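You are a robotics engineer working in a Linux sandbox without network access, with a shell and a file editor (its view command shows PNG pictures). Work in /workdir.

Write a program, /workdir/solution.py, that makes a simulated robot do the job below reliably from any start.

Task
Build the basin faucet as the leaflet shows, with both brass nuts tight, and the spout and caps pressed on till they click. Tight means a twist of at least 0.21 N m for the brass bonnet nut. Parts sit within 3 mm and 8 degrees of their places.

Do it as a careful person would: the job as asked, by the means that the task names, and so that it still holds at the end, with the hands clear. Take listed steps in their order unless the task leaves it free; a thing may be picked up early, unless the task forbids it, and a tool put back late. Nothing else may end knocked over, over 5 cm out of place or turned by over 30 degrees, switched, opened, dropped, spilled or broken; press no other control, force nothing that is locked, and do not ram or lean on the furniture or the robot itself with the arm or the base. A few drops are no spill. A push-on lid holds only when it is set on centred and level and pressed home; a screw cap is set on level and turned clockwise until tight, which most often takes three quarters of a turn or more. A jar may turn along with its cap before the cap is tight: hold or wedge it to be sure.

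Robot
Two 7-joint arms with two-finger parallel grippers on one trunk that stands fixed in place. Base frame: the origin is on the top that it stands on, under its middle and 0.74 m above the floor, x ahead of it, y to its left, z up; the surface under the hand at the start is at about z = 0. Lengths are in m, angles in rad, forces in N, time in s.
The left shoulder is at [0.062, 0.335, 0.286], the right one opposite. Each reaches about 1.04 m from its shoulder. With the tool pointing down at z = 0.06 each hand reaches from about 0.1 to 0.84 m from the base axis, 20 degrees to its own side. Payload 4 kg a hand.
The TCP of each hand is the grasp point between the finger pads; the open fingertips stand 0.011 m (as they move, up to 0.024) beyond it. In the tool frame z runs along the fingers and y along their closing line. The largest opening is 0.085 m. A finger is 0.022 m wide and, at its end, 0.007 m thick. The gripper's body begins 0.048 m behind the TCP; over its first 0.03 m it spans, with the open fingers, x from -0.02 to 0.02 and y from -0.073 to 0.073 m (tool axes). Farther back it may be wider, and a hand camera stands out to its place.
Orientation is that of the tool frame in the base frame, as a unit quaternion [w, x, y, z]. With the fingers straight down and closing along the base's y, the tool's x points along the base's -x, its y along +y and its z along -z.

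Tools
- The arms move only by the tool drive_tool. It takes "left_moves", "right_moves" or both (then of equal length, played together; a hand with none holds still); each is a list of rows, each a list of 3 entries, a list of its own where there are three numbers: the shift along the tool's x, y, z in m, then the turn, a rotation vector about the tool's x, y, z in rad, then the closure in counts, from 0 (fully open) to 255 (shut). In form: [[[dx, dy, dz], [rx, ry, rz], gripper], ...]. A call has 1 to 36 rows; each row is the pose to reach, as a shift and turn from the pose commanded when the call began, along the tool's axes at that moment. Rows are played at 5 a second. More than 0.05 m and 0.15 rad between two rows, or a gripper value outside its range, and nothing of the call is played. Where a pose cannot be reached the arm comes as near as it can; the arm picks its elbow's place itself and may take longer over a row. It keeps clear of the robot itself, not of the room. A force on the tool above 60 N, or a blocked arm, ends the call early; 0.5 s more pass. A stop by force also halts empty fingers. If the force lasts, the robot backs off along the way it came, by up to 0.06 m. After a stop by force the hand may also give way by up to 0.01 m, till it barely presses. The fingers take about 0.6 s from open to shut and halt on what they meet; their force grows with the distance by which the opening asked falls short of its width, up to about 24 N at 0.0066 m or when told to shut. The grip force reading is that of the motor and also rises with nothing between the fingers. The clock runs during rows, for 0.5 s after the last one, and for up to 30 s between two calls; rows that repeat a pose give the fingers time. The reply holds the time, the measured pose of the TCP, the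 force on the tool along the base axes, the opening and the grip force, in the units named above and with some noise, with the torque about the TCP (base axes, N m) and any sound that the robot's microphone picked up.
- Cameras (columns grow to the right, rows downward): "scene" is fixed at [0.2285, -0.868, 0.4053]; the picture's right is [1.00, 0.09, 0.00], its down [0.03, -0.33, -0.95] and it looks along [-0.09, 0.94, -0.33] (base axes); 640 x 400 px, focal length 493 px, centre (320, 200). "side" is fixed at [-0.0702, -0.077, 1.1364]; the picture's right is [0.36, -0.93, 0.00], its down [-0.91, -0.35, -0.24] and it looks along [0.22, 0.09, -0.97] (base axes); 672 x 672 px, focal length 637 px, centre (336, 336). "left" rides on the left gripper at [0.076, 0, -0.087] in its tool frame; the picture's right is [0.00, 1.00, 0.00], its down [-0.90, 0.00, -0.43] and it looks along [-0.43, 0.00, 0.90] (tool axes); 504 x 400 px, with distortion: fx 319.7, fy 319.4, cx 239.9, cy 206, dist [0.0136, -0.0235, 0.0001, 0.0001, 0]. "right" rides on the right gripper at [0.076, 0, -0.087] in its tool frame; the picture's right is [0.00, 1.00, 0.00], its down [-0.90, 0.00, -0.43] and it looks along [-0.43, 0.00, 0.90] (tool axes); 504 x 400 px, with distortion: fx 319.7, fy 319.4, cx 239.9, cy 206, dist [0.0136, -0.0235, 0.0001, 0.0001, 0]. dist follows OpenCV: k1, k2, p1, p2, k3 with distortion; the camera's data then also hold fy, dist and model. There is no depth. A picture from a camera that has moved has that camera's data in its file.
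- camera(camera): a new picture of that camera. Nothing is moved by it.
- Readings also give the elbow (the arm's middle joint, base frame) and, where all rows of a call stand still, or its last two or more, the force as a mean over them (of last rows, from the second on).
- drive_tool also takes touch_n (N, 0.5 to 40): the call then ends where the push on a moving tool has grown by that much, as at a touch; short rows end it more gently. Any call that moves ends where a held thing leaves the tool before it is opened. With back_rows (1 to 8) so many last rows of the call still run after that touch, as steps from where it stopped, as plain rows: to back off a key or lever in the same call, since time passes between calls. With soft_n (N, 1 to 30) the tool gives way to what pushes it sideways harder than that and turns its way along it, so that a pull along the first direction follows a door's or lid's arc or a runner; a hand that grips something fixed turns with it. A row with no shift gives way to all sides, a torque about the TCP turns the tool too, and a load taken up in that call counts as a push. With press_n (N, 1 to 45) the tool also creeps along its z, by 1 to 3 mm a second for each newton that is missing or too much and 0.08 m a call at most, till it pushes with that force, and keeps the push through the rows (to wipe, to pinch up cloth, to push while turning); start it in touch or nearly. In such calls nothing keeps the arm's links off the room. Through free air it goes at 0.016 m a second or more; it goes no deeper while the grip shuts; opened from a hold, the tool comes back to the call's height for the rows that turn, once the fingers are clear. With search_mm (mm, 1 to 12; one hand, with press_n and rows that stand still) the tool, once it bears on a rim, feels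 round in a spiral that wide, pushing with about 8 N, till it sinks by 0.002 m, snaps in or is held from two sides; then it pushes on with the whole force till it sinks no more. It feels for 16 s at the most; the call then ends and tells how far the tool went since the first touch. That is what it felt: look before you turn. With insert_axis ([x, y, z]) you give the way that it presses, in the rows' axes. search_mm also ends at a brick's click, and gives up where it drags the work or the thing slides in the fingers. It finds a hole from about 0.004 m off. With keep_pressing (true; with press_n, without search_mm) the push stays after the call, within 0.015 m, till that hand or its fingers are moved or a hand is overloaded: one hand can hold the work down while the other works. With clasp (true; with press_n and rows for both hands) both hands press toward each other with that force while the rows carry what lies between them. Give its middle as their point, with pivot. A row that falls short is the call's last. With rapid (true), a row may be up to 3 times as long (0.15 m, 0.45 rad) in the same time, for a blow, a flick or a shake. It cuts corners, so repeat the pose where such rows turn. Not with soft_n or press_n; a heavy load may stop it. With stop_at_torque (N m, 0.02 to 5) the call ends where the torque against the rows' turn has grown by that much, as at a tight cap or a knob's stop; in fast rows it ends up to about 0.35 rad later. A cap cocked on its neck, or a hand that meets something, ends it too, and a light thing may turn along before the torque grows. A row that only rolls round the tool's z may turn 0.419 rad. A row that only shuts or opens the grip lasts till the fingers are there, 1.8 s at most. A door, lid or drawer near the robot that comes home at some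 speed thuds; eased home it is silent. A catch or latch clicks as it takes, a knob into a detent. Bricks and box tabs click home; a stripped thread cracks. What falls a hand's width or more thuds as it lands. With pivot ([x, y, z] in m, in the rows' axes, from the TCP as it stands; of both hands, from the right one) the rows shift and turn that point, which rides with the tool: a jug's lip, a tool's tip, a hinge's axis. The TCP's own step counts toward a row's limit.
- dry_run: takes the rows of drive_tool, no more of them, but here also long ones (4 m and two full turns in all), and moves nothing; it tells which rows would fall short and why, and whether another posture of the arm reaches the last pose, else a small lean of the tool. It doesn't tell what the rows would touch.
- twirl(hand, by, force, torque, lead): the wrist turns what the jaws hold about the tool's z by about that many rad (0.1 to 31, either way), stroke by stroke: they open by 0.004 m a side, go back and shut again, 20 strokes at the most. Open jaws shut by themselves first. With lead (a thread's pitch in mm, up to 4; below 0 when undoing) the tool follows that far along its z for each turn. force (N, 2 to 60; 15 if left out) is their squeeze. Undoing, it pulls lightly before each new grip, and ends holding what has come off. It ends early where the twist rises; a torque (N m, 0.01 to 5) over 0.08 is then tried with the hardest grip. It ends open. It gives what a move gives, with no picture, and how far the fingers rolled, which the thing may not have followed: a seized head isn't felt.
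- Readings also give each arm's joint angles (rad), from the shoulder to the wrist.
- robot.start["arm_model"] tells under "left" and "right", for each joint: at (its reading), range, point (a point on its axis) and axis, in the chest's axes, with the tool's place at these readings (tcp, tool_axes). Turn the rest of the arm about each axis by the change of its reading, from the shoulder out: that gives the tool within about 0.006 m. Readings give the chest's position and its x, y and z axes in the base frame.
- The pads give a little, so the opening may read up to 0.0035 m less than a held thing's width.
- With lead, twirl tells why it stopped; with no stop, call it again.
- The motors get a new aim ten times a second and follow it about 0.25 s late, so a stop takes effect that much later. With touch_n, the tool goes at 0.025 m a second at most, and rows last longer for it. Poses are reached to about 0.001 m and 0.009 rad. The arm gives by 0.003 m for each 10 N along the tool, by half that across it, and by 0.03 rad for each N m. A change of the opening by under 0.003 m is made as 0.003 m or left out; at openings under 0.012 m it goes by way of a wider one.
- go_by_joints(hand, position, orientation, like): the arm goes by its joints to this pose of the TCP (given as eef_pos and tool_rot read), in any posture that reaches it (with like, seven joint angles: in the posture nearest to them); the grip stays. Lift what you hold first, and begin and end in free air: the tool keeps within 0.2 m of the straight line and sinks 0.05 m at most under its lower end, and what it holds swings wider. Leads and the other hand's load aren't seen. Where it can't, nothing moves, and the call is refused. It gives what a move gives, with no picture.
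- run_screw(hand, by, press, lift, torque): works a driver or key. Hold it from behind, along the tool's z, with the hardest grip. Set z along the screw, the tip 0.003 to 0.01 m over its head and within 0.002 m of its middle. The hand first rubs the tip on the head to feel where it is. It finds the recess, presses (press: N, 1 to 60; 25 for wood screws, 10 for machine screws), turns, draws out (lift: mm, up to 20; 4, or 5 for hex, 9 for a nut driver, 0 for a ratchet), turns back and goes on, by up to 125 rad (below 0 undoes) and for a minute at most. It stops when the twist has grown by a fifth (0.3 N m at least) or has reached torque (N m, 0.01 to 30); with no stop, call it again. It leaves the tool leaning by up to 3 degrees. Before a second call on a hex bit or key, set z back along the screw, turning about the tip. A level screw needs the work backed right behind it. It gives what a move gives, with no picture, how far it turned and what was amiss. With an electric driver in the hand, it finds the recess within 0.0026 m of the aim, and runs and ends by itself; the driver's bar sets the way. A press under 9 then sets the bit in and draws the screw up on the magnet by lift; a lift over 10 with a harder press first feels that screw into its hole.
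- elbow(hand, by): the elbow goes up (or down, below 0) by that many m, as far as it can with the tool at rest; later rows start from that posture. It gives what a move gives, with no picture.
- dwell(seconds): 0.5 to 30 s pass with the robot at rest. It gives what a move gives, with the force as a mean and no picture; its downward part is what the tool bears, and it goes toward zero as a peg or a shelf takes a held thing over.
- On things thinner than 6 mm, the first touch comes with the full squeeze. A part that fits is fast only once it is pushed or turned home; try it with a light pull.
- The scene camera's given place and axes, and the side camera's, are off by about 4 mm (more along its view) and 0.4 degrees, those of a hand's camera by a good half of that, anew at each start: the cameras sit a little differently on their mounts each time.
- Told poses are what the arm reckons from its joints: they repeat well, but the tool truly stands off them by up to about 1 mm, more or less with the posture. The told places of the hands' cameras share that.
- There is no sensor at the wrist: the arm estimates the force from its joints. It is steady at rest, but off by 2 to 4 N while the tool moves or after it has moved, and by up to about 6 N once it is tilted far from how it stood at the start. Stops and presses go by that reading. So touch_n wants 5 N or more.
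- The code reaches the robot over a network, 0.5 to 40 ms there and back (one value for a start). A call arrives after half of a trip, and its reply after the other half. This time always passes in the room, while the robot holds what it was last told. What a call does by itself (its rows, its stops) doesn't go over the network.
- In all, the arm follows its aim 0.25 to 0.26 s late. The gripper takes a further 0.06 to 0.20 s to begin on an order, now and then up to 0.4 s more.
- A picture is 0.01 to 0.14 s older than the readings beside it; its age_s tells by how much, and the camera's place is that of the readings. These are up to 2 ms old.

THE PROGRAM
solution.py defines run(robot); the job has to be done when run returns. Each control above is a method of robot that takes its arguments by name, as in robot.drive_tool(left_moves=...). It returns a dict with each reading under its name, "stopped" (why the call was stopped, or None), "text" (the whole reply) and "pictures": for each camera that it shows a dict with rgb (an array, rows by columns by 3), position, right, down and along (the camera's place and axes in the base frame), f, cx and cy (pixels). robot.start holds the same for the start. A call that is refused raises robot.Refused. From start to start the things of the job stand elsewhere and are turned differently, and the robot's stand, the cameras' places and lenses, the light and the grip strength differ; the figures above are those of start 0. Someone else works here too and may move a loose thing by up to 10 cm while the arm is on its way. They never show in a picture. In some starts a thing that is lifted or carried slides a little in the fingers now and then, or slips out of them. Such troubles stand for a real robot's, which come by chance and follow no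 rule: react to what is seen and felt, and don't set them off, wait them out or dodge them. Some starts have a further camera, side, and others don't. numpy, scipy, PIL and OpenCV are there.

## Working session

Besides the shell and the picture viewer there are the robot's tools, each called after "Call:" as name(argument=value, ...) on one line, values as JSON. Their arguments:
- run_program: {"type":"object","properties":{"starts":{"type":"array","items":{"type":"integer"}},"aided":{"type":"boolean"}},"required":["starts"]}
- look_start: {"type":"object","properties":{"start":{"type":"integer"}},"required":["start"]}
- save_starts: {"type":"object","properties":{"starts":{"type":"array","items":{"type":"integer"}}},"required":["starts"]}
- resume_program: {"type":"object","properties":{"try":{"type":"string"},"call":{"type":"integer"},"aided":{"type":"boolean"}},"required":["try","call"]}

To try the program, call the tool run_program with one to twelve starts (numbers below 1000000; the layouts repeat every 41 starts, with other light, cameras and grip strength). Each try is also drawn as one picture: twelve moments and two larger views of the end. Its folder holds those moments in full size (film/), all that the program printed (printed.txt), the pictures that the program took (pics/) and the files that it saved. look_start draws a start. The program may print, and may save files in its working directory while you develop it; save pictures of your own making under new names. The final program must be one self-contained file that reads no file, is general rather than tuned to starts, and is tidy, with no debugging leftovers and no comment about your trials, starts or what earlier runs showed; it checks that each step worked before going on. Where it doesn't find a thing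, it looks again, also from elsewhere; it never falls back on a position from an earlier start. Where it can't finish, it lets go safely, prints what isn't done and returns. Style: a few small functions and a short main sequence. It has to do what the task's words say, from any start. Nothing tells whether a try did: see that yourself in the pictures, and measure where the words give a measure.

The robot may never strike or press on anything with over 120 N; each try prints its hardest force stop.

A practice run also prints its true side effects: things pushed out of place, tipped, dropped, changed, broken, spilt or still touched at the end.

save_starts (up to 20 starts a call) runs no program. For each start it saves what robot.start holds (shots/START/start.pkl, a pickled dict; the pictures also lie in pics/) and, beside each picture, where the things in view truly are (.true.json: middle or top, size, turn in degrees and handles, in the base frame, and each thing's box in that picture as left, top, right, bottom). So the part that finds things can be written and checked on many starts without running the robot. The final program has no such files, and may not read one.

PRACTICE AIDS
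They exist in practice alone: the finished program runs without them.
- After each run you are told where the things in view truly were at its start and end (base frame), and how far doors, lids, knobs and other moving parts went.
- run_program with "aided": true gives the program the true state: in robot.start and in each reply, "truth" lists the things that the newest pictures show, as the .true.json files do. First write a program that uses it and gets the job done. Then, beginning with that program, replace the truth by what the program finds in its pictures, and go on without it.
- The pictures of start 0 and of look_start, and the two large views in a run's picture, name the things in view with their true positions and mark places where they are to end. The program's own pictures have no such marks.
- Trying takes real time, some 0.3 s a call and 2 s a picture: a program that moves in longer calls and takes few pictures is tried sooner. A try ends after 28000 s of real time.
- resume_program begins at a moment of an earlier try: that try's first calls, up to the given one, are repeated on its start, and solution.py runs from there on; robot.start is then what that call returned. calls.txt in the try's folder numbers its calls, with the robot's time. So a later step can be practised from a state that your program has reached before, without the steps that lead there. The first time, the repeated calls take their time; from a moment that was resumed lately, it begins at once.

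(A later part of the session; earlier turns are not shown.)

```bash
cd /workdir; cat src/d_vision.py src/e_finding.py
```

```text
# ---------------------------------------------------------------- pictures

PAINTS = ["table", "chrome", "mirror", "black", "white", "red", "blue", "brass"]
GROUNDS = {"table": 1, "brass": 0.8, "black": 0.7, "chrome": 0.6}  # what things are seen against; wood is like brass
BENEATH = np.mgrid[-220:221:7, -220:221:7, :1].reshape(3, -1).T * MM  # where the table's tint is taken, under a camera


def camera_pose(picture):
    return pose_of_axes(picture["position"], picture["right"], picture["down"], picture["along"])


def ramp(value, zero, one):
    return np.clip((value - zero) / (one - zero), 0, 1)


def tints(rgb):
    """Redness, blueness and lightness of each pixel."""
    r, g, b = cv2.split(np.log(cv2.GaussianBlur(rgb.astype(np.float32), (0, 0), 0.45) + 10))
    return np.dstack([r - g, b - g, (r + g + b) / 3])


def paint_shares(tint, glare):
    """How well each pixel fits each of PAINTS, from its tints measured against the table's."""
    red, blue, light = cv2.split(tint)
    table = ramp(np.hypot(red, blue), 0.1, 0.055) * ramp(light, -1.1, -0.8)
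    grey = ramp(red, 0.05, 0.09) * ramp(red, 0.33, 0.25) * ramp(abs(blue - 0.07), 0.22, 0.13)
    reddish = ramp(red + 0.7 * np.minimum(blue, 0), 0.25, 0.4)
    brass = np.maximum(ramp(blue, -0.08, -0.22), ramp(red, 0.27, 0.35) * ramp(blue, 0, -0.07)) * (1 - reddish)
    black = ramp(light, -0.4, -0.7) * ramp(np.hypot(red - 0.2, blue), 0.45, 0.3)
    return np.dstack([table, grey, np.maximum(grey, table), black, grey * ramp(light, 0, 0.2), reddish,
                      ramp(blue - red, 0.04, 0.2) * ramp(blue, 0.08, 0.16), np.maximum(brass, 0.8 * glare)])


def edge_field(rgb):
    """The cosine and sine of twice the direction of the edge at each pixel, by its strength."""
    image = cv2.GaussianBlur(rgb.astype(np.float32), (0, 0), 0.7)
    dx, dy = (cv2.Sobel(image, -1, *order, scale=1 / 8) for order in ((1, 0), (0, 1)))
    field = np.dstack([(dx * dx - dy * dy).sum(axis=2), (2 * dx * dy).sum(axis=2)])
    energy = (dx * dx + dy * dy).sum(axis=2, keepdims=True)
    return field / (energy + 0.6 * cv2.GaussianBlur(energy, (0, 0), 2.5)[..., None] + 20)


class View:
    """A picture from a hand's camera, with its paints and edges."""

    def __init__(self, picture, tool, arm):
        self.arm, self.tool, self.opening = arm, tool, arm.opening
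        self.lens = np.array([[picture["f"], 0, picture["cx"]],
                              [0, picture.get("fy", picture["f"]), picture["cy"]], [0, 0, 1]])
        self.size = picture["rgb"].shape[1::-1]
        maps = cv2.initUndistortRectifyMap(self.lens, np.array(picture.get("dist", [0] * 5), float), None,
                                           self.lens, self.size, cv2.CV_32FC1)
        self.rgb = cv2.remap(picture["rgb"], *maps, cv2.INTER_CUBIC, borderMode=cv2.BORDER_REPLICATE)
        self.clear = ~self.silhouette(placed(fingers(self.opening), tool), 5)
        self.clear[[0, 1, -2, -1]] = self.clear[:, [0, 1, -2, -1]] = False
        tint, cells = tints(self.rgb), self.cells(self.camera[:3, 3] * (1, 1, 0) + BENEATH)
        red, blue, light = tint[cells].T
        green = self.clear[cells] & (red < 0.06) & (red + blue < -0.13) & (light > 4)
        if green.sum() > 60:
            arm.table_tint = np.median(tint[cells][green], axis=0)
        self.paints = np.uint8(255 * paint_shares(tint - arm.table_tint, ramp(self.rgb[..., 0] / 255, 0.92, 0.98)))
        self.edges = edge_field(self.rgb).astype(np.float16)

    @property
    def camera(self):
        return self.tool @ self.arm.mount

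    def pixels(self, points):
        p = carry(inverse(self.camera), points) @ self.lens.T
        return p[..., :2] / np.maximum(p[..., 2:], 1e-3)

    def cells(self, points):
        """Rows and columns of the points in the picture, or of its nearest border."""
        pixels = np.rint(np.clip(self.pixels(points), 0, np.subtract(self.size, 1))).astype(int)
        return pixels[..., 1], pixels[..., 0]

    def silhouette(self, shape, grow):
        mask = np.zeros(self.size[::-1], np.uint8)
        for solid in shape:
            pixels = self.pixels(next(edges_of([solid], self.camera[:3, 3], 2 * MM)))
            cv2.fillConvexPoly(mask, cv2.convexHull(np.rint(pixels.clip(-4000, 4000)).astype(np.int32)), 1)
        return cv2.dilate(mask, np.ones((2 * grow + 1,) * 2, np.uint8)) > 0

    def edge_gaps(self, pixels, normals, reach):
        """How far the likeliest edge lies from each pixel along its normal, and its worth."""
        steps = np.arange(-reach - 1, reach + 1.1, 0.25)
        line = (pixels[:, None] + steps[:, None] * normals[:, None]).astype(np.float32)
        image = cv2.GaussianBlur(self.rgb.astype(np.float32), (0, 0), 0.6)
        profile = cv2.remap(image, line, None, cv2.INTER_CUBIC, borderMode=cv2.BORDER_REPLICATE)
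        slope = np.linalg.norm(profile[:, 4:] - profile[:, :-4], axis=2)
        before, at, after, steps = slope[:, :-2], slope[:, 1:-1], slope[:, 2:], steps[3:-3]
        liking = np.sqrt(at) * np.exp(-(steps / reach) ** 2) * (at >= before) * (at >= after)
        best = np.arange(len(pixels)), liking.argmax(axis=1)
        gaps = steps[best[1]] + 0.125 * ((before - after) / np.minimum(before - 2 * at + after, -1e-6))[best]
        return gaps, (liking[best] > 0) * at[best] ** 2 / (at[best] ** 2 + 100)


# ---------------------------------------------------------------- matching models to pictures

class Sight:
    """What should show of a shape in one view: edges, paints, and the table around it."""

    def __init__(self, view, shape, screens=(), held=False):
        self.view, eye = view, view.camera[:3, 3]
        pixel = np.linalg.norm(shape[0].frame[:3, 3] - eye) / view.lens[0, 0]
        self.screens = [*shape, *screens, *(placed(fingers(view.opening), view.tool) if held else [])]
        self.held = held
        points, ways = edges_of(shape, eye, max(1.5 * pixel, 1.2 * MM))
        seen = self.showing(points)
        self.rim, ways = points[seen], ways[seen]
        self.normals = unit(view.pixels(self.rim + 1e-4 * ways) - view.pixels(self.rim)) @ [[0, 1], [-1, 0]]
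        step = max(1.5 * pixel, 2 * MM, np.ptp(points, axis=0).max() / 30)
        skin, normals, paints = skin_of(shape, step)
        facing = (normals * unit(eye - skin)).sum(axis=1)
        seen = facing > 0.15
        self.share = view.clear[view.cells(skin[seen])].mean()
        seen[seen] = self.showing(skin[seen])
        mirrors_table = (2 * facing * normals[:, 2] - unit(eye - skin)[:, 2] < 0.1) & (paints == "chrome")
        self.skin, weights = skin[seen], (facing * np.where(mirrors_table, 0.2, 1))[seen]
        self.paints = [PAINTS.index(paint) for paint in np.where(mirrors_table, "mirror", paints)[seen]]
        self.weights = weights[:, None] * (paints[seen, None] == np.unique(paints))
        out = unit(np.cross(ways, eye - self.rim)) * (2 * MM + 2 * pixel)
        around = np.vstack([self.rim[::2] + out[::2], self.rim[::2] - out[::2]])
        self.grounds = np.array([GROUNDS.get(paint, 0) * (paint not in paints) for paint in PAINTS]) / 255
        self.around = around[(view.clear & ~view.silhouette(shape, 1))[view.cells(around)] & (not held)]

    def showing(self, points):
        rows, columns = self.view.cells(points)
        seen = (rows < self.view.size[1] - 2) if self.held else self.view.clear[rows, columns]
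        seen[seen] = in_sight(self.screens, points[seen], self.view.camera[:3, 3])
        return seen

    def rate(self, moves):
        """How well edges, paints and surroundings fit after each of the moves (poses)."""
        def cells(points):
            return self.view.cells(points @ moves[:, :3, :3].transpose(0, 2, 1) + moves[:, None, :3, 3])
        nx, ny = self.normals.T
        edges = self.view.edges[cells(self.rim)] * np.column_stack([nx * nx - ny * ny, 2 * nx * ny])
        areas = self.weights.sum(axis=0) + 0.5
        paints = self.view.paints[(*cells(self.skin), self.paints)] @ self.weights / 255 / areas
        paints = np.exp(np.log(paints + 0.01) @ np.sqrt(areas) / np.sqrt(areas).sum())
        around = (self.view.paints[cells(self.around)] * self.grounds).max(axis=2).sum(axis=1)
        return np.column_stack([edges.sum(axis=(1, 2)) / (len(self.rim) + 1), paints, around / (len(self.around) + 0.5)])


def adjust(sights, moves, count, reaches):
    """The amounts, each likely within 1, whose moves(amounts) lay each sight's edges on the picture's."""
    amounts = np.zeros(count)
    for reach in reaches:
        weight, pull = np.eye(count), -amounts
        for sight, now, *tries in zip(sights, *(moves(amounts + d) for d in [0, *np.eye(count) / 100])):
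            if len(sight.rim):
                pixels = sight.view.pixels(carry(now, sight.rim))
                gaps, worth = sight.view.edge_gaps(pixels, sight.normals, reach)
                slopes = 100 * np.array([((sight.view.pixels(carry(move, sight.rim)) - pixels) * sight.normals)
                                         .sum(axis=1) for move in tries])
                worth = worth / (1 + (gaps / (0.35 * reach)) ** 2) ** 2
                weight, pull = weight + slopes * worth @ slopes.T, pull + slopes * worth @ gaps
        amounts = amounts + np.linalg.solve(weight, pull)
    return amounts


def play(shift, turn=(0, 0, 0), axes=np.eye(4)):
    """Likely errors of a pose along (mm) and about (degrees) three axes, one to a row."""
    return np.diag([*np.multiply(shift, MM), *np.radians(turn)]) @ np.kron(np.eye(2), axes[:3, :3].T)


def refine(views, shape, T, slack, reaches=(2, 1.5, 1.5), about=None, **sight):
    """The pose near T at which a shape's edges fit best."""
    sights = [Sight(view, placed(shape, T), **sight) for view in views]
    amounts = adjust(sights, lambda a: [nudged(T, a @ slack, about) @ inverse(T)] * len(sights), 6, reaches)
    return nudged(T, amounts @ slack, about)


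def match(views, shape, T, slack, rounds, about=None, **sight):
    """The pose near T at which a shape fits best, found by ever closer tries, and its marks."""
    dice, about = np.random.default_rng(0), T[:3, 3] if about is None else about
    for scale in [*0.6 ** np.arange(rounds), 0]:
        changes = dice.normal(size=(160 if scale else 1, 6)) * scale @ slack
        sights = [Sight(view, placed(shape, T), **sight) for view in views]
        moves = pose(about) @ poses(changes[:, :3], changes[:, 3:]) @ pose(-about)
        marks = sum((sight.rate(moves) * sight.share for sight in sights), 0 * changes[:, :3])
        best = changes[np.argsort(-marks.sum(axis=1))[:4]].mean(axis=0)
        T, about = nudged(T, best, about), about + best[:3]
    return T, marks[0] / max(sum(sight.share for sight in sights), 0.6)


def rating(views, shape, T, **sight):
    return match(views, shape, T, np.eye(6), 0, **sight)[1]


def calibrate_on_fingers(arm, views):
    """Shifts the camera on its mount till the pads show where they are."""
    across = np.arange(-7.8, 7.9, 0.6) * MM
    shifts = np.array(list(itertools.product(across, across, np.arange(-11, 11.1) * MM)))
    moves, fit = poses(shifts, 0 * shifts), 0
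    for view in {round(view.opening, 2): view for view in views}.values():
        sight = Sight(view, placed(pad_marks(view.opening), view.tool), held=True)
        fit += np.hstack([sight.rate(view.tool @ some @ inverse(view.tool))[:, 0] for some in np.array_split(moves, 30)])
    arm.mount = inverse(moves[fit.argmax()]) @ arm.mount
    return fit.max()


def calibrate(arms, views, body):
    """Fits both cameras' mounts and the body's pose to the pads and the body in all views."""
    pads = [Sight(view, placed(pad_marks(view.opening), view.tool), held=True) for view in views]
    bodies = [Sight(view, placed(BODY, body)) for view in views]
    slack = {arm: play((2,) * 3, (0.3,) * 3) for arm in arms}
    lay = play((5, 5, 0.3), (0.02, 0.02, 1))

    def fitted(amounts):
        mounts = {arm: arm.mount @ nudged(np.eye(4), a @ slack[arm]) for arm, a in zip(arms, amounts.reshape(3, 6))}
        return mounts, nudged(body, amounts[12:] @ lay)

    def moves(amounts):
        mounts, found = fitted(amounts)
        seeming = [view.camera @ inverse(view.tool @ mounts[view.arm]) for view in views]
        return seeming + [move @ found @ inverse(body) for move in seeming]

    mounts, found = fitted(adjust(pads + bodies, moves, 18, (4, 4, 3, 3, 2, 2, 1.5, 1.5)))
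    for arm in arms:
        arm.mount = mounts[arm]
    return found


# ---------------------------------------------------------------- finding things on the table

class Plan:
    """A rectangle of the table as seen from straight above, in square cells."""

    def __init__(self, low, high, cell):
        self.low, self.cell = np.array(low[:2]), cell
        self.size = np.rint((high[:2] - self.low) / cell).astype(int)

    def cells(self, points):
        return tuple(np.rint(np.clip((points[:, :2] - self.low) / self.cell, 0, self.size - 1)).astype(int).T)

    def places(self, cells):
        return np.column_stack([self.low + self.cell * np.column_stack(cells), 0 * cells[0]])

    def widened(self, image, by):
        return cv2.dilate(image, cv2.getStructuringElement(cv2.MORPH_ELLIPSE, (2 * round(by / self.cell) + 1,) * 2))

    def drawn(self, view, image, height):
        """An image over a view, laid on the level plane at that height."""
        plane = [[0, self.cell, self.low[0]], [self.cell, 0, self.low[1]], [0, 0, height], [0, 0, 1]]
        return cv2.warpPerspective(np.uint8(image * view.clear), view.lens @ inverse(view.camera)[:3] @ plane,
                                   self.size[::-1].tolist(), flags=cv2.WARP_INVERSE_MAP | cv2.INTER_LINEAR)

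    def share(self, views, paint, height):
        """How well a paint fits at that height, as a mean of the views."""
        total = sum(self.drawn(view, view.paints[..., PAINTS.index(paint)], height) / 255 for view in views)
        return np.float32(total / (0.25 + sum(self.drawn(view, 1, height) for view in views)))


ROOM = Plan((-0.2, -0.95), (1.2, 0.95), 2 * MM)
FAINT = 0.12  # the mark under which a sighting counts for nothing


def likely_poses(views, plan, shape, lay, yaws, count):
    """Where a shape, laid so and turned by one of the yaws, fits the plan views best."""
    skin, normals, paints = skin_of(placed(shape, lay), 1.5 * MM)
    top = (normals[:, 2] > 0.5) & in_sight(placed(shape, lay), skin, 9 * Z)
    patches = {paint: skin[top & (paints == paint)] for paint in set(paints[top])}
    shares = {paint: plan.share(views, paint, patch[:, 2].mean()) for paint, patch in patches.items()}
    grounds = [worth * plan.share(views, paint, skin[top, 2].mean()) for paint, worth in GROUNDS.items() if paint not in paints]
    bulky = plan.widened(1 - plan.widened(np.uint8(grounds[0] > 0.5), 0.06), 0.065)
    half = np.full(2, plan.cell * (np.linalg.norm(skin[:, :2], axis=1).max() // plan.cell + 6))
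    window, peaks = Plan(-half, half, plan.cell), []
    for yaw in yaws:
        fit, whole = 1, np.zeros(window.size, np.float32)
        for paint, patch in patches.items():
            stencil = 0 * whole
            stencil[window.cells(carry(pose(turn=yaw * Z), patch))] = 1
            fit, whole = fit * cv2.filter2D(shares[paint], -1, stencil / stencil.sum()), np.maximum(whole, stencil)
        ring = plan.widened(whole, 12 * MM) - plan.widened(whole, 3 * MM)
        fit *= cv2.filter2D(np.max(grounds, axis=0), -1, ring / ring.sum()) ** 2 * (1 - bulky)
        cells = np.nonzero((fit >= cv2.dilate(fit, np.ones((15, 15)))) & (fit > max(0.005, fit.max() / 4)))
        peaks += [(fit, yaw, place) for fit, place in zip(fit[cells], plan.places(cells))]
    kept = []
    for _, yaw, place in sorted(peaks, key=lambda peak: -peak[0])[:200]:
        if all(np.linalg.norm(place - other) > 0.7 * half[0] or abs(wrapped(yaw - turned)) > 2 for turned, other in kept):
            kept.append((yaw, place))
    return [pose(place, yaw * Z) @ lay for yaw, place in kept[:count]]


def best_views(views, points):
    showing = [view for view in views if view.clear[view.cells(points)].mean() > 0.4]
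    return sorted(showing, key=lambda view: np.linalg.norm(view.camera[:3, 3] - points.mean(axis=0)))[:3]


def lays_of(kind, disturbed):
    """How a kind of thing may rest, with its middle over the origin, and the yaws to try for each."""
    for tilt in kind.tilts if disturbed or kind is SPOUT else kind.tilts[:1]:
        T = pose(turn=np.radians(tilt) * X)
        yield (grounded(kind, shifted(T, -middle_of(placed(kind.shape, T)))),
               np.radians(ROUND if tilt % 180 else kind.yaws))


def sighted(views, kind, T, close=False):
    """The part that a thing of this kind near T turns out to be in the views, with its mark."""
    shape, middle = kind.shape, middle_of(placed(kind.shape, T))
    views = best_views(views, hull_of(placed(shape, T)))
    lying, propped = abs(T[2, 2]) < 0.7, int(kind is SPOUT)  # the spout may lean on something
    turns = np.array([8 * propped, 8 * propped, 7 * (lying or len(kind.yaws) > 1)])
    stray = 4 if kind.holds or kind is KNOB else 10  # the holders may be partly hidden
    T = match(views, shape, T, play((stray, stray, 5 * propped), turns), 6 if turns.any() else 3, middle)[0]
    T = refine(views, shape, T, play((1, 1, propped or close and len(views) > 1), turns / 6), about=middle)
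    if kind in CARTRIDGES and not lying:
        spun = [T @ pose(turn=spin * Z) for spin in np.radians(range(-42, 43, 6))]
        T = max(spun, key=lambda T: rating(views, shape, T)[0])
    edges, paints, around = rating(views, shape, T)
    return Part(kind, T, (edges + 0.3) * paints * around ** 2)


def standing_rod(views, hole, close=False):
    """The rod as it leans against the rim of a hole, by where its knob is seen."""
    knob = sighted(views, KNOB, hole, close)
    aside = (knob.pose - hole)[:3, 3] * (1, 1, 0)
    lean = max(np.linalg.norm(aside) - 0.9 * MM, 0) / (82 * MM) * np.cross(Z, unit(aside))
    return Part(ROD, nudged(knob.pose, np.array([0, 0, 0, *lean]), middle_of(knob.solids)), knob.mark)


def overlap(a, b):
    """Whether much of one of two shapes lies within the other."""
    return any(inside(one, next(skin_of(other, 6 * MM)), 4 * MM).mean() > 0.4 for one, other in ((a, b), (b, a)))


def find_parts(views, plan, kinds, known, disturbed):
    """The parts of these kinds that fit the views best, where no known shapes are; the disturbed may lie any way."""
    sightings = [sighted(views, kind, T) for kind in dict.fromkeys(kinds)
                 for lay, yaws in lays_of(kind, kind in disturbed)
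                 for T in likely_poses(views, plan, kind.shape, lay, yaws, 2 * kinds.count(kind) + min(len(yaws) + 1, 6))]
    places = []
    for part in sorted(sightings, key=lambda part: -part.mark):
        if part.mark > FAINT and not any(overlap(part.solids, shape) for shape in known):
            near = [place for place in places if apart(place[0].pose, part.pose) < 0.2]
            same = next((place for place in near if overlap(part.solids, place[0].solids)), None)
            places.append([part]) if same is None else same.append(part)
    choices = [[next((part for part in place if part.kind is kind), Part(kind, None)) for place in places] for kind in kinds]
    worth = np.reshape([max(part.mark - FAINT, 0) for row in choices for part in row], (len(kinds), len(places)))
    return [choices[i][j] for i, j in zip(*linear_sum_assignment(-worth)) if worth[i, j]]


def find_body(views):
    """The body's pose, from its size, its edges and its red and blue dots."""
    blobs = cv2.erode(np.uint8(ROOM.share(views, "table", 0.01) < 0.5), np.ones((29, 29)))
    _, labels, stats, _ = cv2.connectedComponentsWithStats(blobs)
    found = []
    for label in np.flatnonzero(abs(stats[:, cv2.CC_STAT_AREA] - 5000) < 4000):
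        middle, sides, degrees = cv2.minAreaRect(ROOM.places(np.nonzero(labels == label))[:, :2].astype(np.float32))
        near = best_views(views, np.array([[*middle, 0]]))
        for yaw in np.radians(degrees + 90 * (sides[0] > sides[1]) + np.array([0, 180])):
            T, marks = match(near, BODY, pose((*middle, 0), yaw * Z) @ pose(8 * MM * X), play((12, 12, 0), (0, 0, 4)), 5)
            found.append((marks[0] + match(near, DOTS, T, play((2, 2, 0)), 1)[1][1], T))
    if not any(mark > 0.6 for mark, _ in found):
        raise Trouble("the faucet's body isn't seen")
    return max(found, key=lambda fit: fit[0])[1]


def carve(views, known, back):
    """How high other things than the known may stand on each cell: up to where a view sees the table behind.

    The leaflet leans the way of back, and what lies beyond the table's edge counts as wall.
    """
    def covered(height):
        return np.max([ROOM.drawn(view, view.paints[..., 0], height) for view in views], axis=0) < 150

    hidden = [np.uint8(view.silhouette([solid for shape in known for solid in shape], 4)) for view in views]
    explained, open_to_view = (np.max([ROOM.drawn(view, mask == wanted, 0) for view, mask in zip(views, hidden)], axis=0)
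                               for wanted in (1, 0))
    ground = np.uint8(covered(3 * MM) & (explained <= open_to_view))
    leaflet = ROOM.widened(np.uint8(cv2.blur(ROOM.share(views, "chrome", 0.05), (41, 41)) > 0.5), 0.05)
    heights, standing = np.zeros(ROOM.size, np.float32), ground
    for height in np.arange(0.012, 0.3, 0.012):
        heights[standing > 0] = height
        foot = np.roll(ground, np.rint(back[:2] * height / 1.45 / ROOM.cell).astype(int), axis=(0, 1))
        standing = standing & covered(height) & (foot | ~leaflet)
    _, labels, stats, _ = cv2.connectedComponentsWithStats(cv2.erode(1 - ground, np.ones((5, 5))))
    outline = cv2.convexHull(cv2.findNonZero(np.uint8(labels == 1 + stats[1:, cv2.CC_STAT_AREA].argmax())))
    heights[ROOM.widened(cv2.fillConvexPoly(0 * ground, outline, 1), 0.02) == 0] = 2
    behind = heights[:ROOM.cells(np.zeros((1, 3)))[0][0]]
    behind[:] = behind.clip(0, 0.1)
    return heights
```

```bash
cd /workdir; cat src/f_planning.py src/g_bench.py
```

```text
# ---------------------------------------------------------------- planning moves

STAND_OFF = pose(-0.09 * Z)  # from a grip to where the hand's camera looks at it
OPEN_AIR = np.array([0.4, 0, 0.33])
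LIFT = 0.04  # of a part off the table
OVER_TABLE = 1.2 * MM  # where the fingertips stay
HAND_POINTS = next(skin_of(HAND, 10 * MM))
LINK_RING = 0.045 * np.vstack([np.eye(3), -np.eye(3)])


@functools.cache
def finger_points(opening):
    points, normals, _ = skin_of(fingers(opening), 3 * MM)
    return points[normals[:, 2] > -0.5]


def wide_points(arm):
    """Points on an arm's fingers and on what they hold, in the tool frame."""
    load = [next(skin_of(arm.load.solids, 6 * MM))] if arm.load else []
    return np.vstack([finger_points(round(arm.opening, 3))[::5], *load])


def relief(shapes):
    """The heights of some shapes over the cells of the room."""
    heights = np.zeros(ROOM.size, np.float32)
    for hull in sorted((hull_of([solid]) for shape in shapes for solid in shape), key=lambda hull: hull[:, 2].max()):
        cv2.fillConvexPoly(heights, cv2.convexHull(np.column_stack(ROOM.cells(hull)[::-1])), hull[:, 2].max())
    return heights


class Clearance:
    """What the arms have to keep clear of."""

    def __init__(self, bench, without=None):
        self.near = np.maximum(bench.other_things, relief(bench.shapes(without)))
        self.far = ROOM.widened(self.near, 12 * MM)
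        self.columns, self.failed = [solid for arm in bench.arms for solid in arm.column], bench.failed

    @staticmethod
    def under(heights, points, margin):
        return np.count_nonzero(points[:, 2] < heights[ROOM.cells(points)] + margin)

    def allows(self, arm, angles, more=np.empty((0, 3)), closely=False):
        """Whether the hand, the arm and more points of the tool frame stay well clear in a posture, or just clear."""
        tool, joints = arm.chain(angles)
        links = (np.linspace(joints[3], joints[5], 9)[:, None] + LINK_RING).reshape(-1, 3)
        points = carry(tool, np.vstack([HAND_POINTS, more]))
        if closely:
            return not self.under(self.near, np.vstack([points, links]), 0)
        return not self.under(self.far, np.vstack([points, links]), 8 * MM) and not inside(self.columns, points).any()

    def allows_way(self, arm, start, end, more):
        """Whether the way between two postures is free; an arm that is close to something may leave it closely."""
        way = np.linspace(start, end, int(abs(end - start).max() / 0.04) + 3)[1:-1]
        leaving = 0 if self.allows(arm, arm.angles) else 4
        return all(self.allows(arm, way[k], more, k < leaving) for k in np.argsort(np.arange(len(way)) % 5))

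    def cost(self, arm, tool, opening, lift=LIFT):
        """How awkward a pose of the hand is; infinite where it or the ways out of it aren't free."""
        points = carry(tool, finger_points(opening))
        if self.under(self.near, points, -MM):
            return np.inf
        postures = [arm.posture(T) for T in (tool, tool @ STAND_OFF, shifted(tool, lift * Z))]
        if any(angles is None or not self.allows(arm, angles) for angles in postures):
            return np.inf
        strain = max(max(0.35 - arm.leeway(q), 0.7 - abs(q[3]), 0.25 - abs(q[5]), 0) for q in postures)
        crowding = self.under(self.far, points, 0.8 * MM) / 400
        failures = sum(alike(tool, T, 0.02, 0.5) for T in self.failed)
        journey = abs(postures[0] - arm.angles).sum()
        return 1.5 * angle_between(tool[:3, 2], -Z) + strain + crowding + failures / 2 + journey / 100

    def fitting(self, arm, kind, T, slant, lift=0.1):
        """The free grips at a slant for fitting a part that is at T, after their costs."""
        level = [grip for grip in fitting_grips(kind, slant) if abs((T @ grip)[2, 1]) < 0.14 and (T @ grip)[2, 2] < 0]
        return [(self.cost(arm, T @ grip, kind.holds[0].wide_open, lift), grip) for grip in level]

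    def picks(self, arms, part):
        """The free ways to lift a part (arm, hold and grip) after their costs, the cheapest first."""
        def free(holds):
            return cheapest(((self.cost(arm, part.pose @ grip, hold.wide_open) + rank / 2, arm, hold, grip)
                             for (rank, hold), lean in itertools.product(enumerate(holds), slants(48))
                             for grip in grips_of(part.kind, hold, part.pose, lean, floor) for arm in arms), 1000)

        floor = max(hull_of(part.solids)[:, 2].min(), 0) + OVER_TABLE
        return free(part.kind.holds) or free(part.kind.awkward_holds())


def grips_of(kind, hold, T, lean, floor):
    """Poses of the tool, in the frame of a part at T, that pinch it with level pads and lean by so many degrees.

    Where the pads would reach below the floor, the pinched point moves toward their lower corner.
    """
    pinch, lean, width = hold.pinch(kind, T), np.radians(lean), hold.width * MM
    room = (pinch[2, 3] - floor) / MM + min(hold.aside * np.sin(lean), 0)
    share = min(room / (11 * abs(np.sin(lean)) + hold.depth * np.cos(lean)), 1)
    tips = np.array([11 * (1 - share) * np.sign(lean) + hold.aside, 0, share * hold.depth]) * MM
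    coming, hull = np.vstack([finger_points(hold.wide_open), HAND_POINTS]), hull_of(kind.shape)
    for spin in np.radians(hold.spins):
        across = (pinch @ pose(turn=spin * Z))[:3, 1]
        if abs(across[2]) < 0.14 and share > 0 and abs(tips[0]) < 10 * MM:
            down = unit(across[2] * across - Z)
            grip = (inverse(T) @ pose_of_axes(pinch[:3, 3], np.cross(across, down), across, down)
                    @ pose(turn=lean * Y) @ pose(tips - fingertip(width) * Z))
            if not (inside(kind.shape, carry(grip, coming), 1.5 * MM).any()
                    or inside(fingers(width), carry(inverse(grip), hull), -1.2 * MM).any()
                    or inside(kind.shape, carry(grip, finger_points(width)), -2 * MM).any()):
                yield grip


@functools.cache
def fitting_grips(kind, slant):
    hold = kind.holds[0]
    return list(grips_of(kind, hold, np.eye(4), slant, (hold.height - hold.depth) * MM))


def slants(most):
    return sorted(range(-most, most + 1, 8), key=abs)


def cheapest(options, count=1):
    """The cheapest of some options that begin with their costs, leaving out the impossible."""
    return sorted((option for option in options if option[0] < np.inf), key=lambda option: option[0])[:count]


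@dataclass
class Way:
    """How a part is taken, and where that takes it."""
    arm: Arm
    hold: Hold
    grip: np.ndarray
    goal: np.ndarray
    final: bool = True
    taker: "Way" = None  # how the other hand takes it over there


def direct_way(bench, part, goal):
    """The best way to take a part to the goal in one grip, or None."""
    clearance, kind, least, best = Clearance(bench, part), part.kind, np.inf, None
    for slant, arm in itertools.product(slants(kind.slant), bench.arms):
        if 1.5 * abs(np.radians(slant)) < least:
            for cost, grip in cheapest(clearance.fitting(arm, kind, part.pose, slant, LIFT)):
                for more, end in cheapest(clearance.fitting(arm, kind, goal, slant)):
                    if cost + more < least:
                        least, best = cost + more, Way(arm, kind.holds[0], grip, goal @ end @ inverse(grip))
    return best


def way_by_table(bench, part, goal, tilt=0, stops=1):
    """A way to set a part down at that tilt, at a free place from which it gets to the goal; or None."""
    if stops and tilt in part.kind.tilts:
        clearance = Clearance(bench, part)
        places = free_places(bench, clearance)
        ways = (Way(arm, hold, grip, T, False)
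                for _, arm, hold, grip in clearance.picks(bench.arms, part)
                for _, T in cheapest(landings(clearance, arm, part.kind, hold, grip, places, tilt, 11), 60)[::5])
        for way in itertools.islice(ways, 16):
            if choose_way(bench, Part(part.kind, settled(part.kind, way.goal)), goal, stops - 1):
                return way


def free_places(bench, clearance):
    """Places on the bare table between the arms, the roomiest first."""
    room = cv2.distanceTransform(np.uint8(clearance.near + bench.under_spout() == 0), cv2.DIST_L2, 5) * ROOM.cell
    places = np.array(list(itertools.product(np.arange(0.2, 0.62, 0.02), np.arange(-0.3, 0.31, 0.02), [0])))
    worth = np.minimum(room[ROOM.cells(places)], 0.07) - 0.1 * np.linalg.norm(places - 0.38 * X, axis=1)
    kept = []
    for place in places[np.argsort(-worth)[:120]]:
        if all(np.linalg.norm(place - other) > 0.07 for other in kept):
            kept.append(place)
    return kept[:6]


def landings(clearance, arm, kind, hold, grip, places, tilt, tolerance):
    """Poses, after their costs, in which a held part can be let go on the table within some degrees of a tilt."""
    for lean in np.radians(slants(56)):
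        T = grounded(kind, pose(turn=(np.pi + lean) * Y) @ inverse(grip))
        drop = max(OVER_TABLE - carry(T @ grip, finger_points(hold.width * MM))[:, 2].min(), 0)
        middle = middle_of(placed(kind.shape, T))
        T = shifted(T, drop * Z - middle * (1, 1, 0))
        askew = np.degrees(np.arcsin(min(np.hypot(*T[2, :3:2]), 1))) if kind is SPOUT else abs(tilt_of(T) - tilt)
        if askew < tolerance and drop < 6 * MM:
            points = hull_of(placed(kind.shape, T))
            for (rank, place), yaw in itertools.product(enumerate(places), np.radians(ROUND[::2])):
                there = pose(place, yaw * Z)
                if not clearance.far[ROOM.cells(carry(there, points))].any():
                    cost = clearance.cost(arm, there @ T @ grip, hold.wide_open)
                    yield cost + askew / 20 + (2 * drop + middle[2]) / (10 * MM) + rank / 20, there @ T


def room_for_both(hold, pick, way):
    """Whether two hands have room on one part: as the taker comes, as both hold it, and as the giver leaves."""
    stages = ((hold.width * MM, way.hold.wide_open, 2 * MM), (hold.width * MM, way.hold.width * MM, -MM),
              (hold.wide_open, way.hold.width * MM, 2 * MM))
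    return not any(inside(placed(HAND + fingers(giving), pick),
                          carry(way.grip, np.vstack([finger_points(taking), HAND_POINTS])), gap).any()
                   for giving, taking, gap in stages)


def way_by_both_hands(bench, part, goal):
    """A way to lift a part with one hand and to pass it to the other, which can take it to the goal; or None."""
    clearance, kind = Clearance(bench, part), part.kind
    puts = [(cost, Way(taker, kind.holds[0], grip, goal))
            for taker, slant in itertools.product(bench.arms, slants(kind.slant))
            for cost, grip in cheapest(clearance.fitting(taker, kind, goal, slant))]
    options = [(cost + more, giver, hold, pick, way) for cost, giver, hold, pick in clearance.picks(bench.arms, part)
               for more, way in puts if way.arm is not giver]
    roomy = (option for option in cheapest(options, 2000) if room_for_both(*option[2:]))
    for _, giver, hold, pick, way in itertools.islice(roomy, 12):
        for _, place in cheapest(meeting_places(clearance, giver, pick, way.arm, way.grip)):
            return Way(giver, hold, pick, place, False, way)


def meeting_places(clearance, giver, pick, taker, put):
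    """Poses in the air, after their costs, where both hands can hold a part, each coming from its own side."""
    across = unit(put[:3, 2] - pick[:3, 2]) * giver.mirror[1]
    up = -unit(put[:3, 2] + pick[:3, 2] - 1e-3 * (put[:3, 0] + pick[:3, 0]))
    part = inverse(pose_of_axes(0 * Z, np.cross(across, up), across, up))
    for x, z, pitch, yaw in itertools.product((0.36, 0.46), (0.25, 0.33), (0, -0.4, -0.8), (0, -0.4, 0.4)):
        place = pose((x, 0, z), yaw * Z) @ pose(turn=pitch * Y) @ part
        costs = [clearance.cost(arm, place @ grip, FULL_OPENING, 0.1) for arm, grip in ((giver, pick), (taker, put))]
        yield sum(costs) + abs(yaw), place


def way_aside(bench, part, goal, stops=1):
    """A way to set a part down at a free place, at any tilt at which it can rest; or None."""
    return next(filter(None, (way_by_table(bench, part, goal, tilt, stops) for tilt in part.kind.tilts)), None)


def choose_way(bench, part, goal, stops=2):
    """The simplest way for a part toward the goal, with so many stops on the table at most; or None."""
    return (direct_way(bench, part, goal) or way_by_table(bench, part, goal, 0, stops)
            or way_by_both_hands(bench, part, goal) or way_aside(bench, part, goal, 2 * (stops == 2)))


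def travel(bench, arm, tool, detour=True):
    """Takes a hand to a pose by the lowest free way, with the other one out of it if that is empty."""
    for other in bench.arms:
        if other is not arm and tool is not arm.rest and not other.load:
            if not alike(other.tool, other.rest, 0.02, 0.1):
                travel(bench, other, other.rest)
    if alike(arm.aim, tool, 5 * MM, 0.05):
        return arm.reach(tool)
    clearance, points, heights = Clearance(bench), wide_points(arm), np.arange(0, 0.3, 0.03)
    for back, lift, rise in sorted(itertools.product((0, 0.065), heights, heights), key=sum):
        first, last = shifted(arm.aim, lift * Z) @ pose(-back * Z), shifted(tool, rise * Z)
        start, end = arm.posture_near(first) if back or lift else arm.angles, arm.posture(last)
        if start is None or end is None or not clearance.allows(arm, end):
            continue
        if clearance.allows_way(arm, start, end, points):
            arm.reach(first)
            arm.swing(last, end)
            return arm.reach(tool)
    if not detour:
        bench.failed.append(tool @ inverse(STAND_OFF))
        raise Trouble(f"the {arm.side} arm has no free way")
    travel(bench, arm, shifted(tool, OPEN_AIR - tool[:3, 3]), False)
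    travel(bench, arm, tool, False)


def turn_wrist(bench, arm, *points):
    """Turns the wrist by a right angle or most of one, if the hand and more points have room; tells whether."""
    clearance = Clearance(bench)
    for turn in np.radians([90, -90, 55, -55]):
        sweep = arm.angles + np.outer(np.linspace(0.1, 1, 8) * turn, np.eye(7)[6] * arm.signs)
        if arm.leeway(sweep) > 0.04 and all(clearance.allows(arm, angles, *points) for angles in sweep):
            arm.reach(arm.aim @ pose(turn=turn * Z))
            return True
    return False


def look_twice(bench, arm):
    """Views with the wrist turned aside, where it is free to turn, and then from where the hand is."""
    here = arm.aim
    views = [arm.look()] if turn_wrist(bench, arm, wide_points(arm)) else []
    arm.reach(here)
    return [*views, arm.look()]


# ---------------------------------------------------------------- what is known of the table

SURVEY = [((0.38, 0.27), (0.16, 0.48), 85), ((0.45, 0.27), (0.45, 0.52), 85), ((0.57, 0.22), (0.70, 0.28), 85),
          ((0.57, 0.05), (0.78, 0.03), 85), ((0.53, 0.17), (0.42, 0.20), 45), ((0.38, 0.10), (0.22, 0.10), 85),
          ((0.36, 0.19), (0.20, 0.22), 20)]  # eye, target and opening (mm), for the left arm


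class Bench:
    """The arms, the body, the loose and the fitted parts, and the heights of all other things."""

    def __init__(self, robot):
        self.arms = [Arm(robot, side) for side in ("left", "right")]
        self.body, self.loose, self.fitted = None, [], []
        self.failed = []  # poses of a hand that led to trouble
        self.grasped = []  # the kind, for each grasp at a loose part
        self.other_things, self.surveys = np.zeros(ROOM.size, np.float32), 0

    def fixed(self):
        body = [] if self.body is None else [placed(BODY, self.body)]
        return [POLE, *(arm.foot for arm in self.arms), *body, *(part.solids for part in self.fitted)]

    def shapes(self, without=None):
        return self.fixed() + [part.solids for part in self.loose if part is not without]

    def disturbed(self):
        """The kinds of which a part was handled and isn't fitted."""
        fitted = [part.kind for part in self.fitted]
        return [kind for kind in self.grasped if self.grasped.count(kind) > fitted.count(kind)]

    def under_spout(self):
        """The cells from which a part can't be lifted once the spout is on."""
        return ROOM.widened(relief([] if self.body is None else [placed(SPOUT.shape, self.body)]), 0.045) > 0

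    def loose_parts(self, kind):
        """The loose parts of a kind, the best seen first."""
        return sorted((part for part in self.loose if part.kind is kind), key=lambda part: -part.mark)

    def look_from(self, stations):
        """Pictures from those stations (arm, pose and opening) that can be reached."""
        for arm, tool, opening in stations:
            with contextlib.suppress(Trouble, arm.robot.Refused):
                travel(self, arm, tool)
                arm.set_fingers(opening)
                yield arm.look()

    def over_the_table(self):
        """Stations that show the whole table, each time from a little elsewhere."""
        aside = np.array([(0, 0, 0.52), (0.04, -0.03, 0.46), (-0.02, -0.02, 0.49)][self.surveys % 3])
        self.surveys += 1
        return [(arm, arm.aimed(((*eye, 0) + aside) * arm.mirror, (*target, 0) * arm.mirror, -Y), opening * MM)
                for arm, (eye, target, opening) in itertools.product(self.arms, SURVEY)]

    @staticmethod
    def around(arm, place, slant=0.0):
        """Stations that show a place closely from four sides."""
        return [(arm, pose(place, spin * Z) @ pose(turn=(np.pi + slant) * Y) @ pose(-0.13 * Z), FULL_OPENING)
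                for spin in np.radians([-135, -45, 45, 135])]

    def locate_body(self, views):
        """Finds the body, and the true places of the cameras on the hands; gives the closer views taken for it."""
        for arm in self.arms:
            calibrate_on_fingers(arm, [view for view in views if view.arm is arm])
        self.body = calibrate(self.arms, views, find_body(views))
        self.other_things = carve(views, self.shapes(), -self.body[:3, 0])
        closer = [view for arm in self.arms[::-1] for view in self.look_from(self.around(arm, self.body[:3, 3] + 0.05 * Z))]
        for _ in range(2):
            self.body = calibrate(self.arms, views + closer, self.body)
        return closer

    def survey(self):
        """Finds the body, if need be, and all that is still loose."""
        views = list(self.look_from(self.over_the_table()))
        if len({view.arm for view in views}) < 2:
            raise Trouble("the hands don't get over the table")
        if self.body is None:
            views += self.locate_body(views)
        table = ROOM.places(np.nonzero(cv2.erode(ROOM.share(views, "table", 0), np.ones((15, 15))) > 0.5))
        plan = Plan(table.min(axis=0) - 0.09, table.max(axis=0) + 0.09, 3 * MM)
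        self.loose = self.identify(views, plan)
        self.other_things = carve(views, self.shapes(), -self.body[:3, 0])

    def identify(self, views, plan):
        """The parts that are still wanted and their holders: as they were laid out, or else lying any way."""
        wanted = [kind for kind, _ in STEPS[len(self.fitted):] if kind is not ROD]
        found = find_parts(views, plan, [RACK, STAND, *wanted], self.fixed(), self.disturbed())
        rods = [standing_rod(views, part.pose @ IN_RACK) for part in found if part.kind is RACK]
        for part in found:
            if part.kind in wanted:
                wanted.remove(part.kind)
        if ROD in self.disturbed() or all(rod.mark < FAINT for rod in rods):
            wanted.append(ROD)
        found += find_parts(views, plan, wanted, self.fixed() + [part.solids for part in found], wanted)
        return found + rods

    def review(self, part, views):
        """Measures a loose part in close views, and seeks it there if it was moved or may lie otherwise."""
        if part.kind is ROD and tilt_of(part.pose) < 45:
            rack, = self.loose_parts(RACK)
            self.review(rack, views)
            seen = standing_rod(views, rack.pose @ IN_RACK, True)
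        else:
            seen = sighted(views, part.kind, part.pose, True)
            if seen.mark < max(FAINT, part.mark / 2) or part.kind in self.disturbed():
                plan = Plan(part.pose[:3, 3] - 0.2, part.pose[:3, 3] + 0.2, 2 * MM)
                for found in find_parts(views, plan, [part.kind], self.shapes(part), [part.kind]):
                    seen = found if found.mark > 1.1 * seen.mark else seen
        if seen.mark < np.clip(part.mark / 2, FAINT, 0.3):
            raise Trouble(f"the {part.kind.name} is no longer where it was")
        part.pose = seen.pose
```

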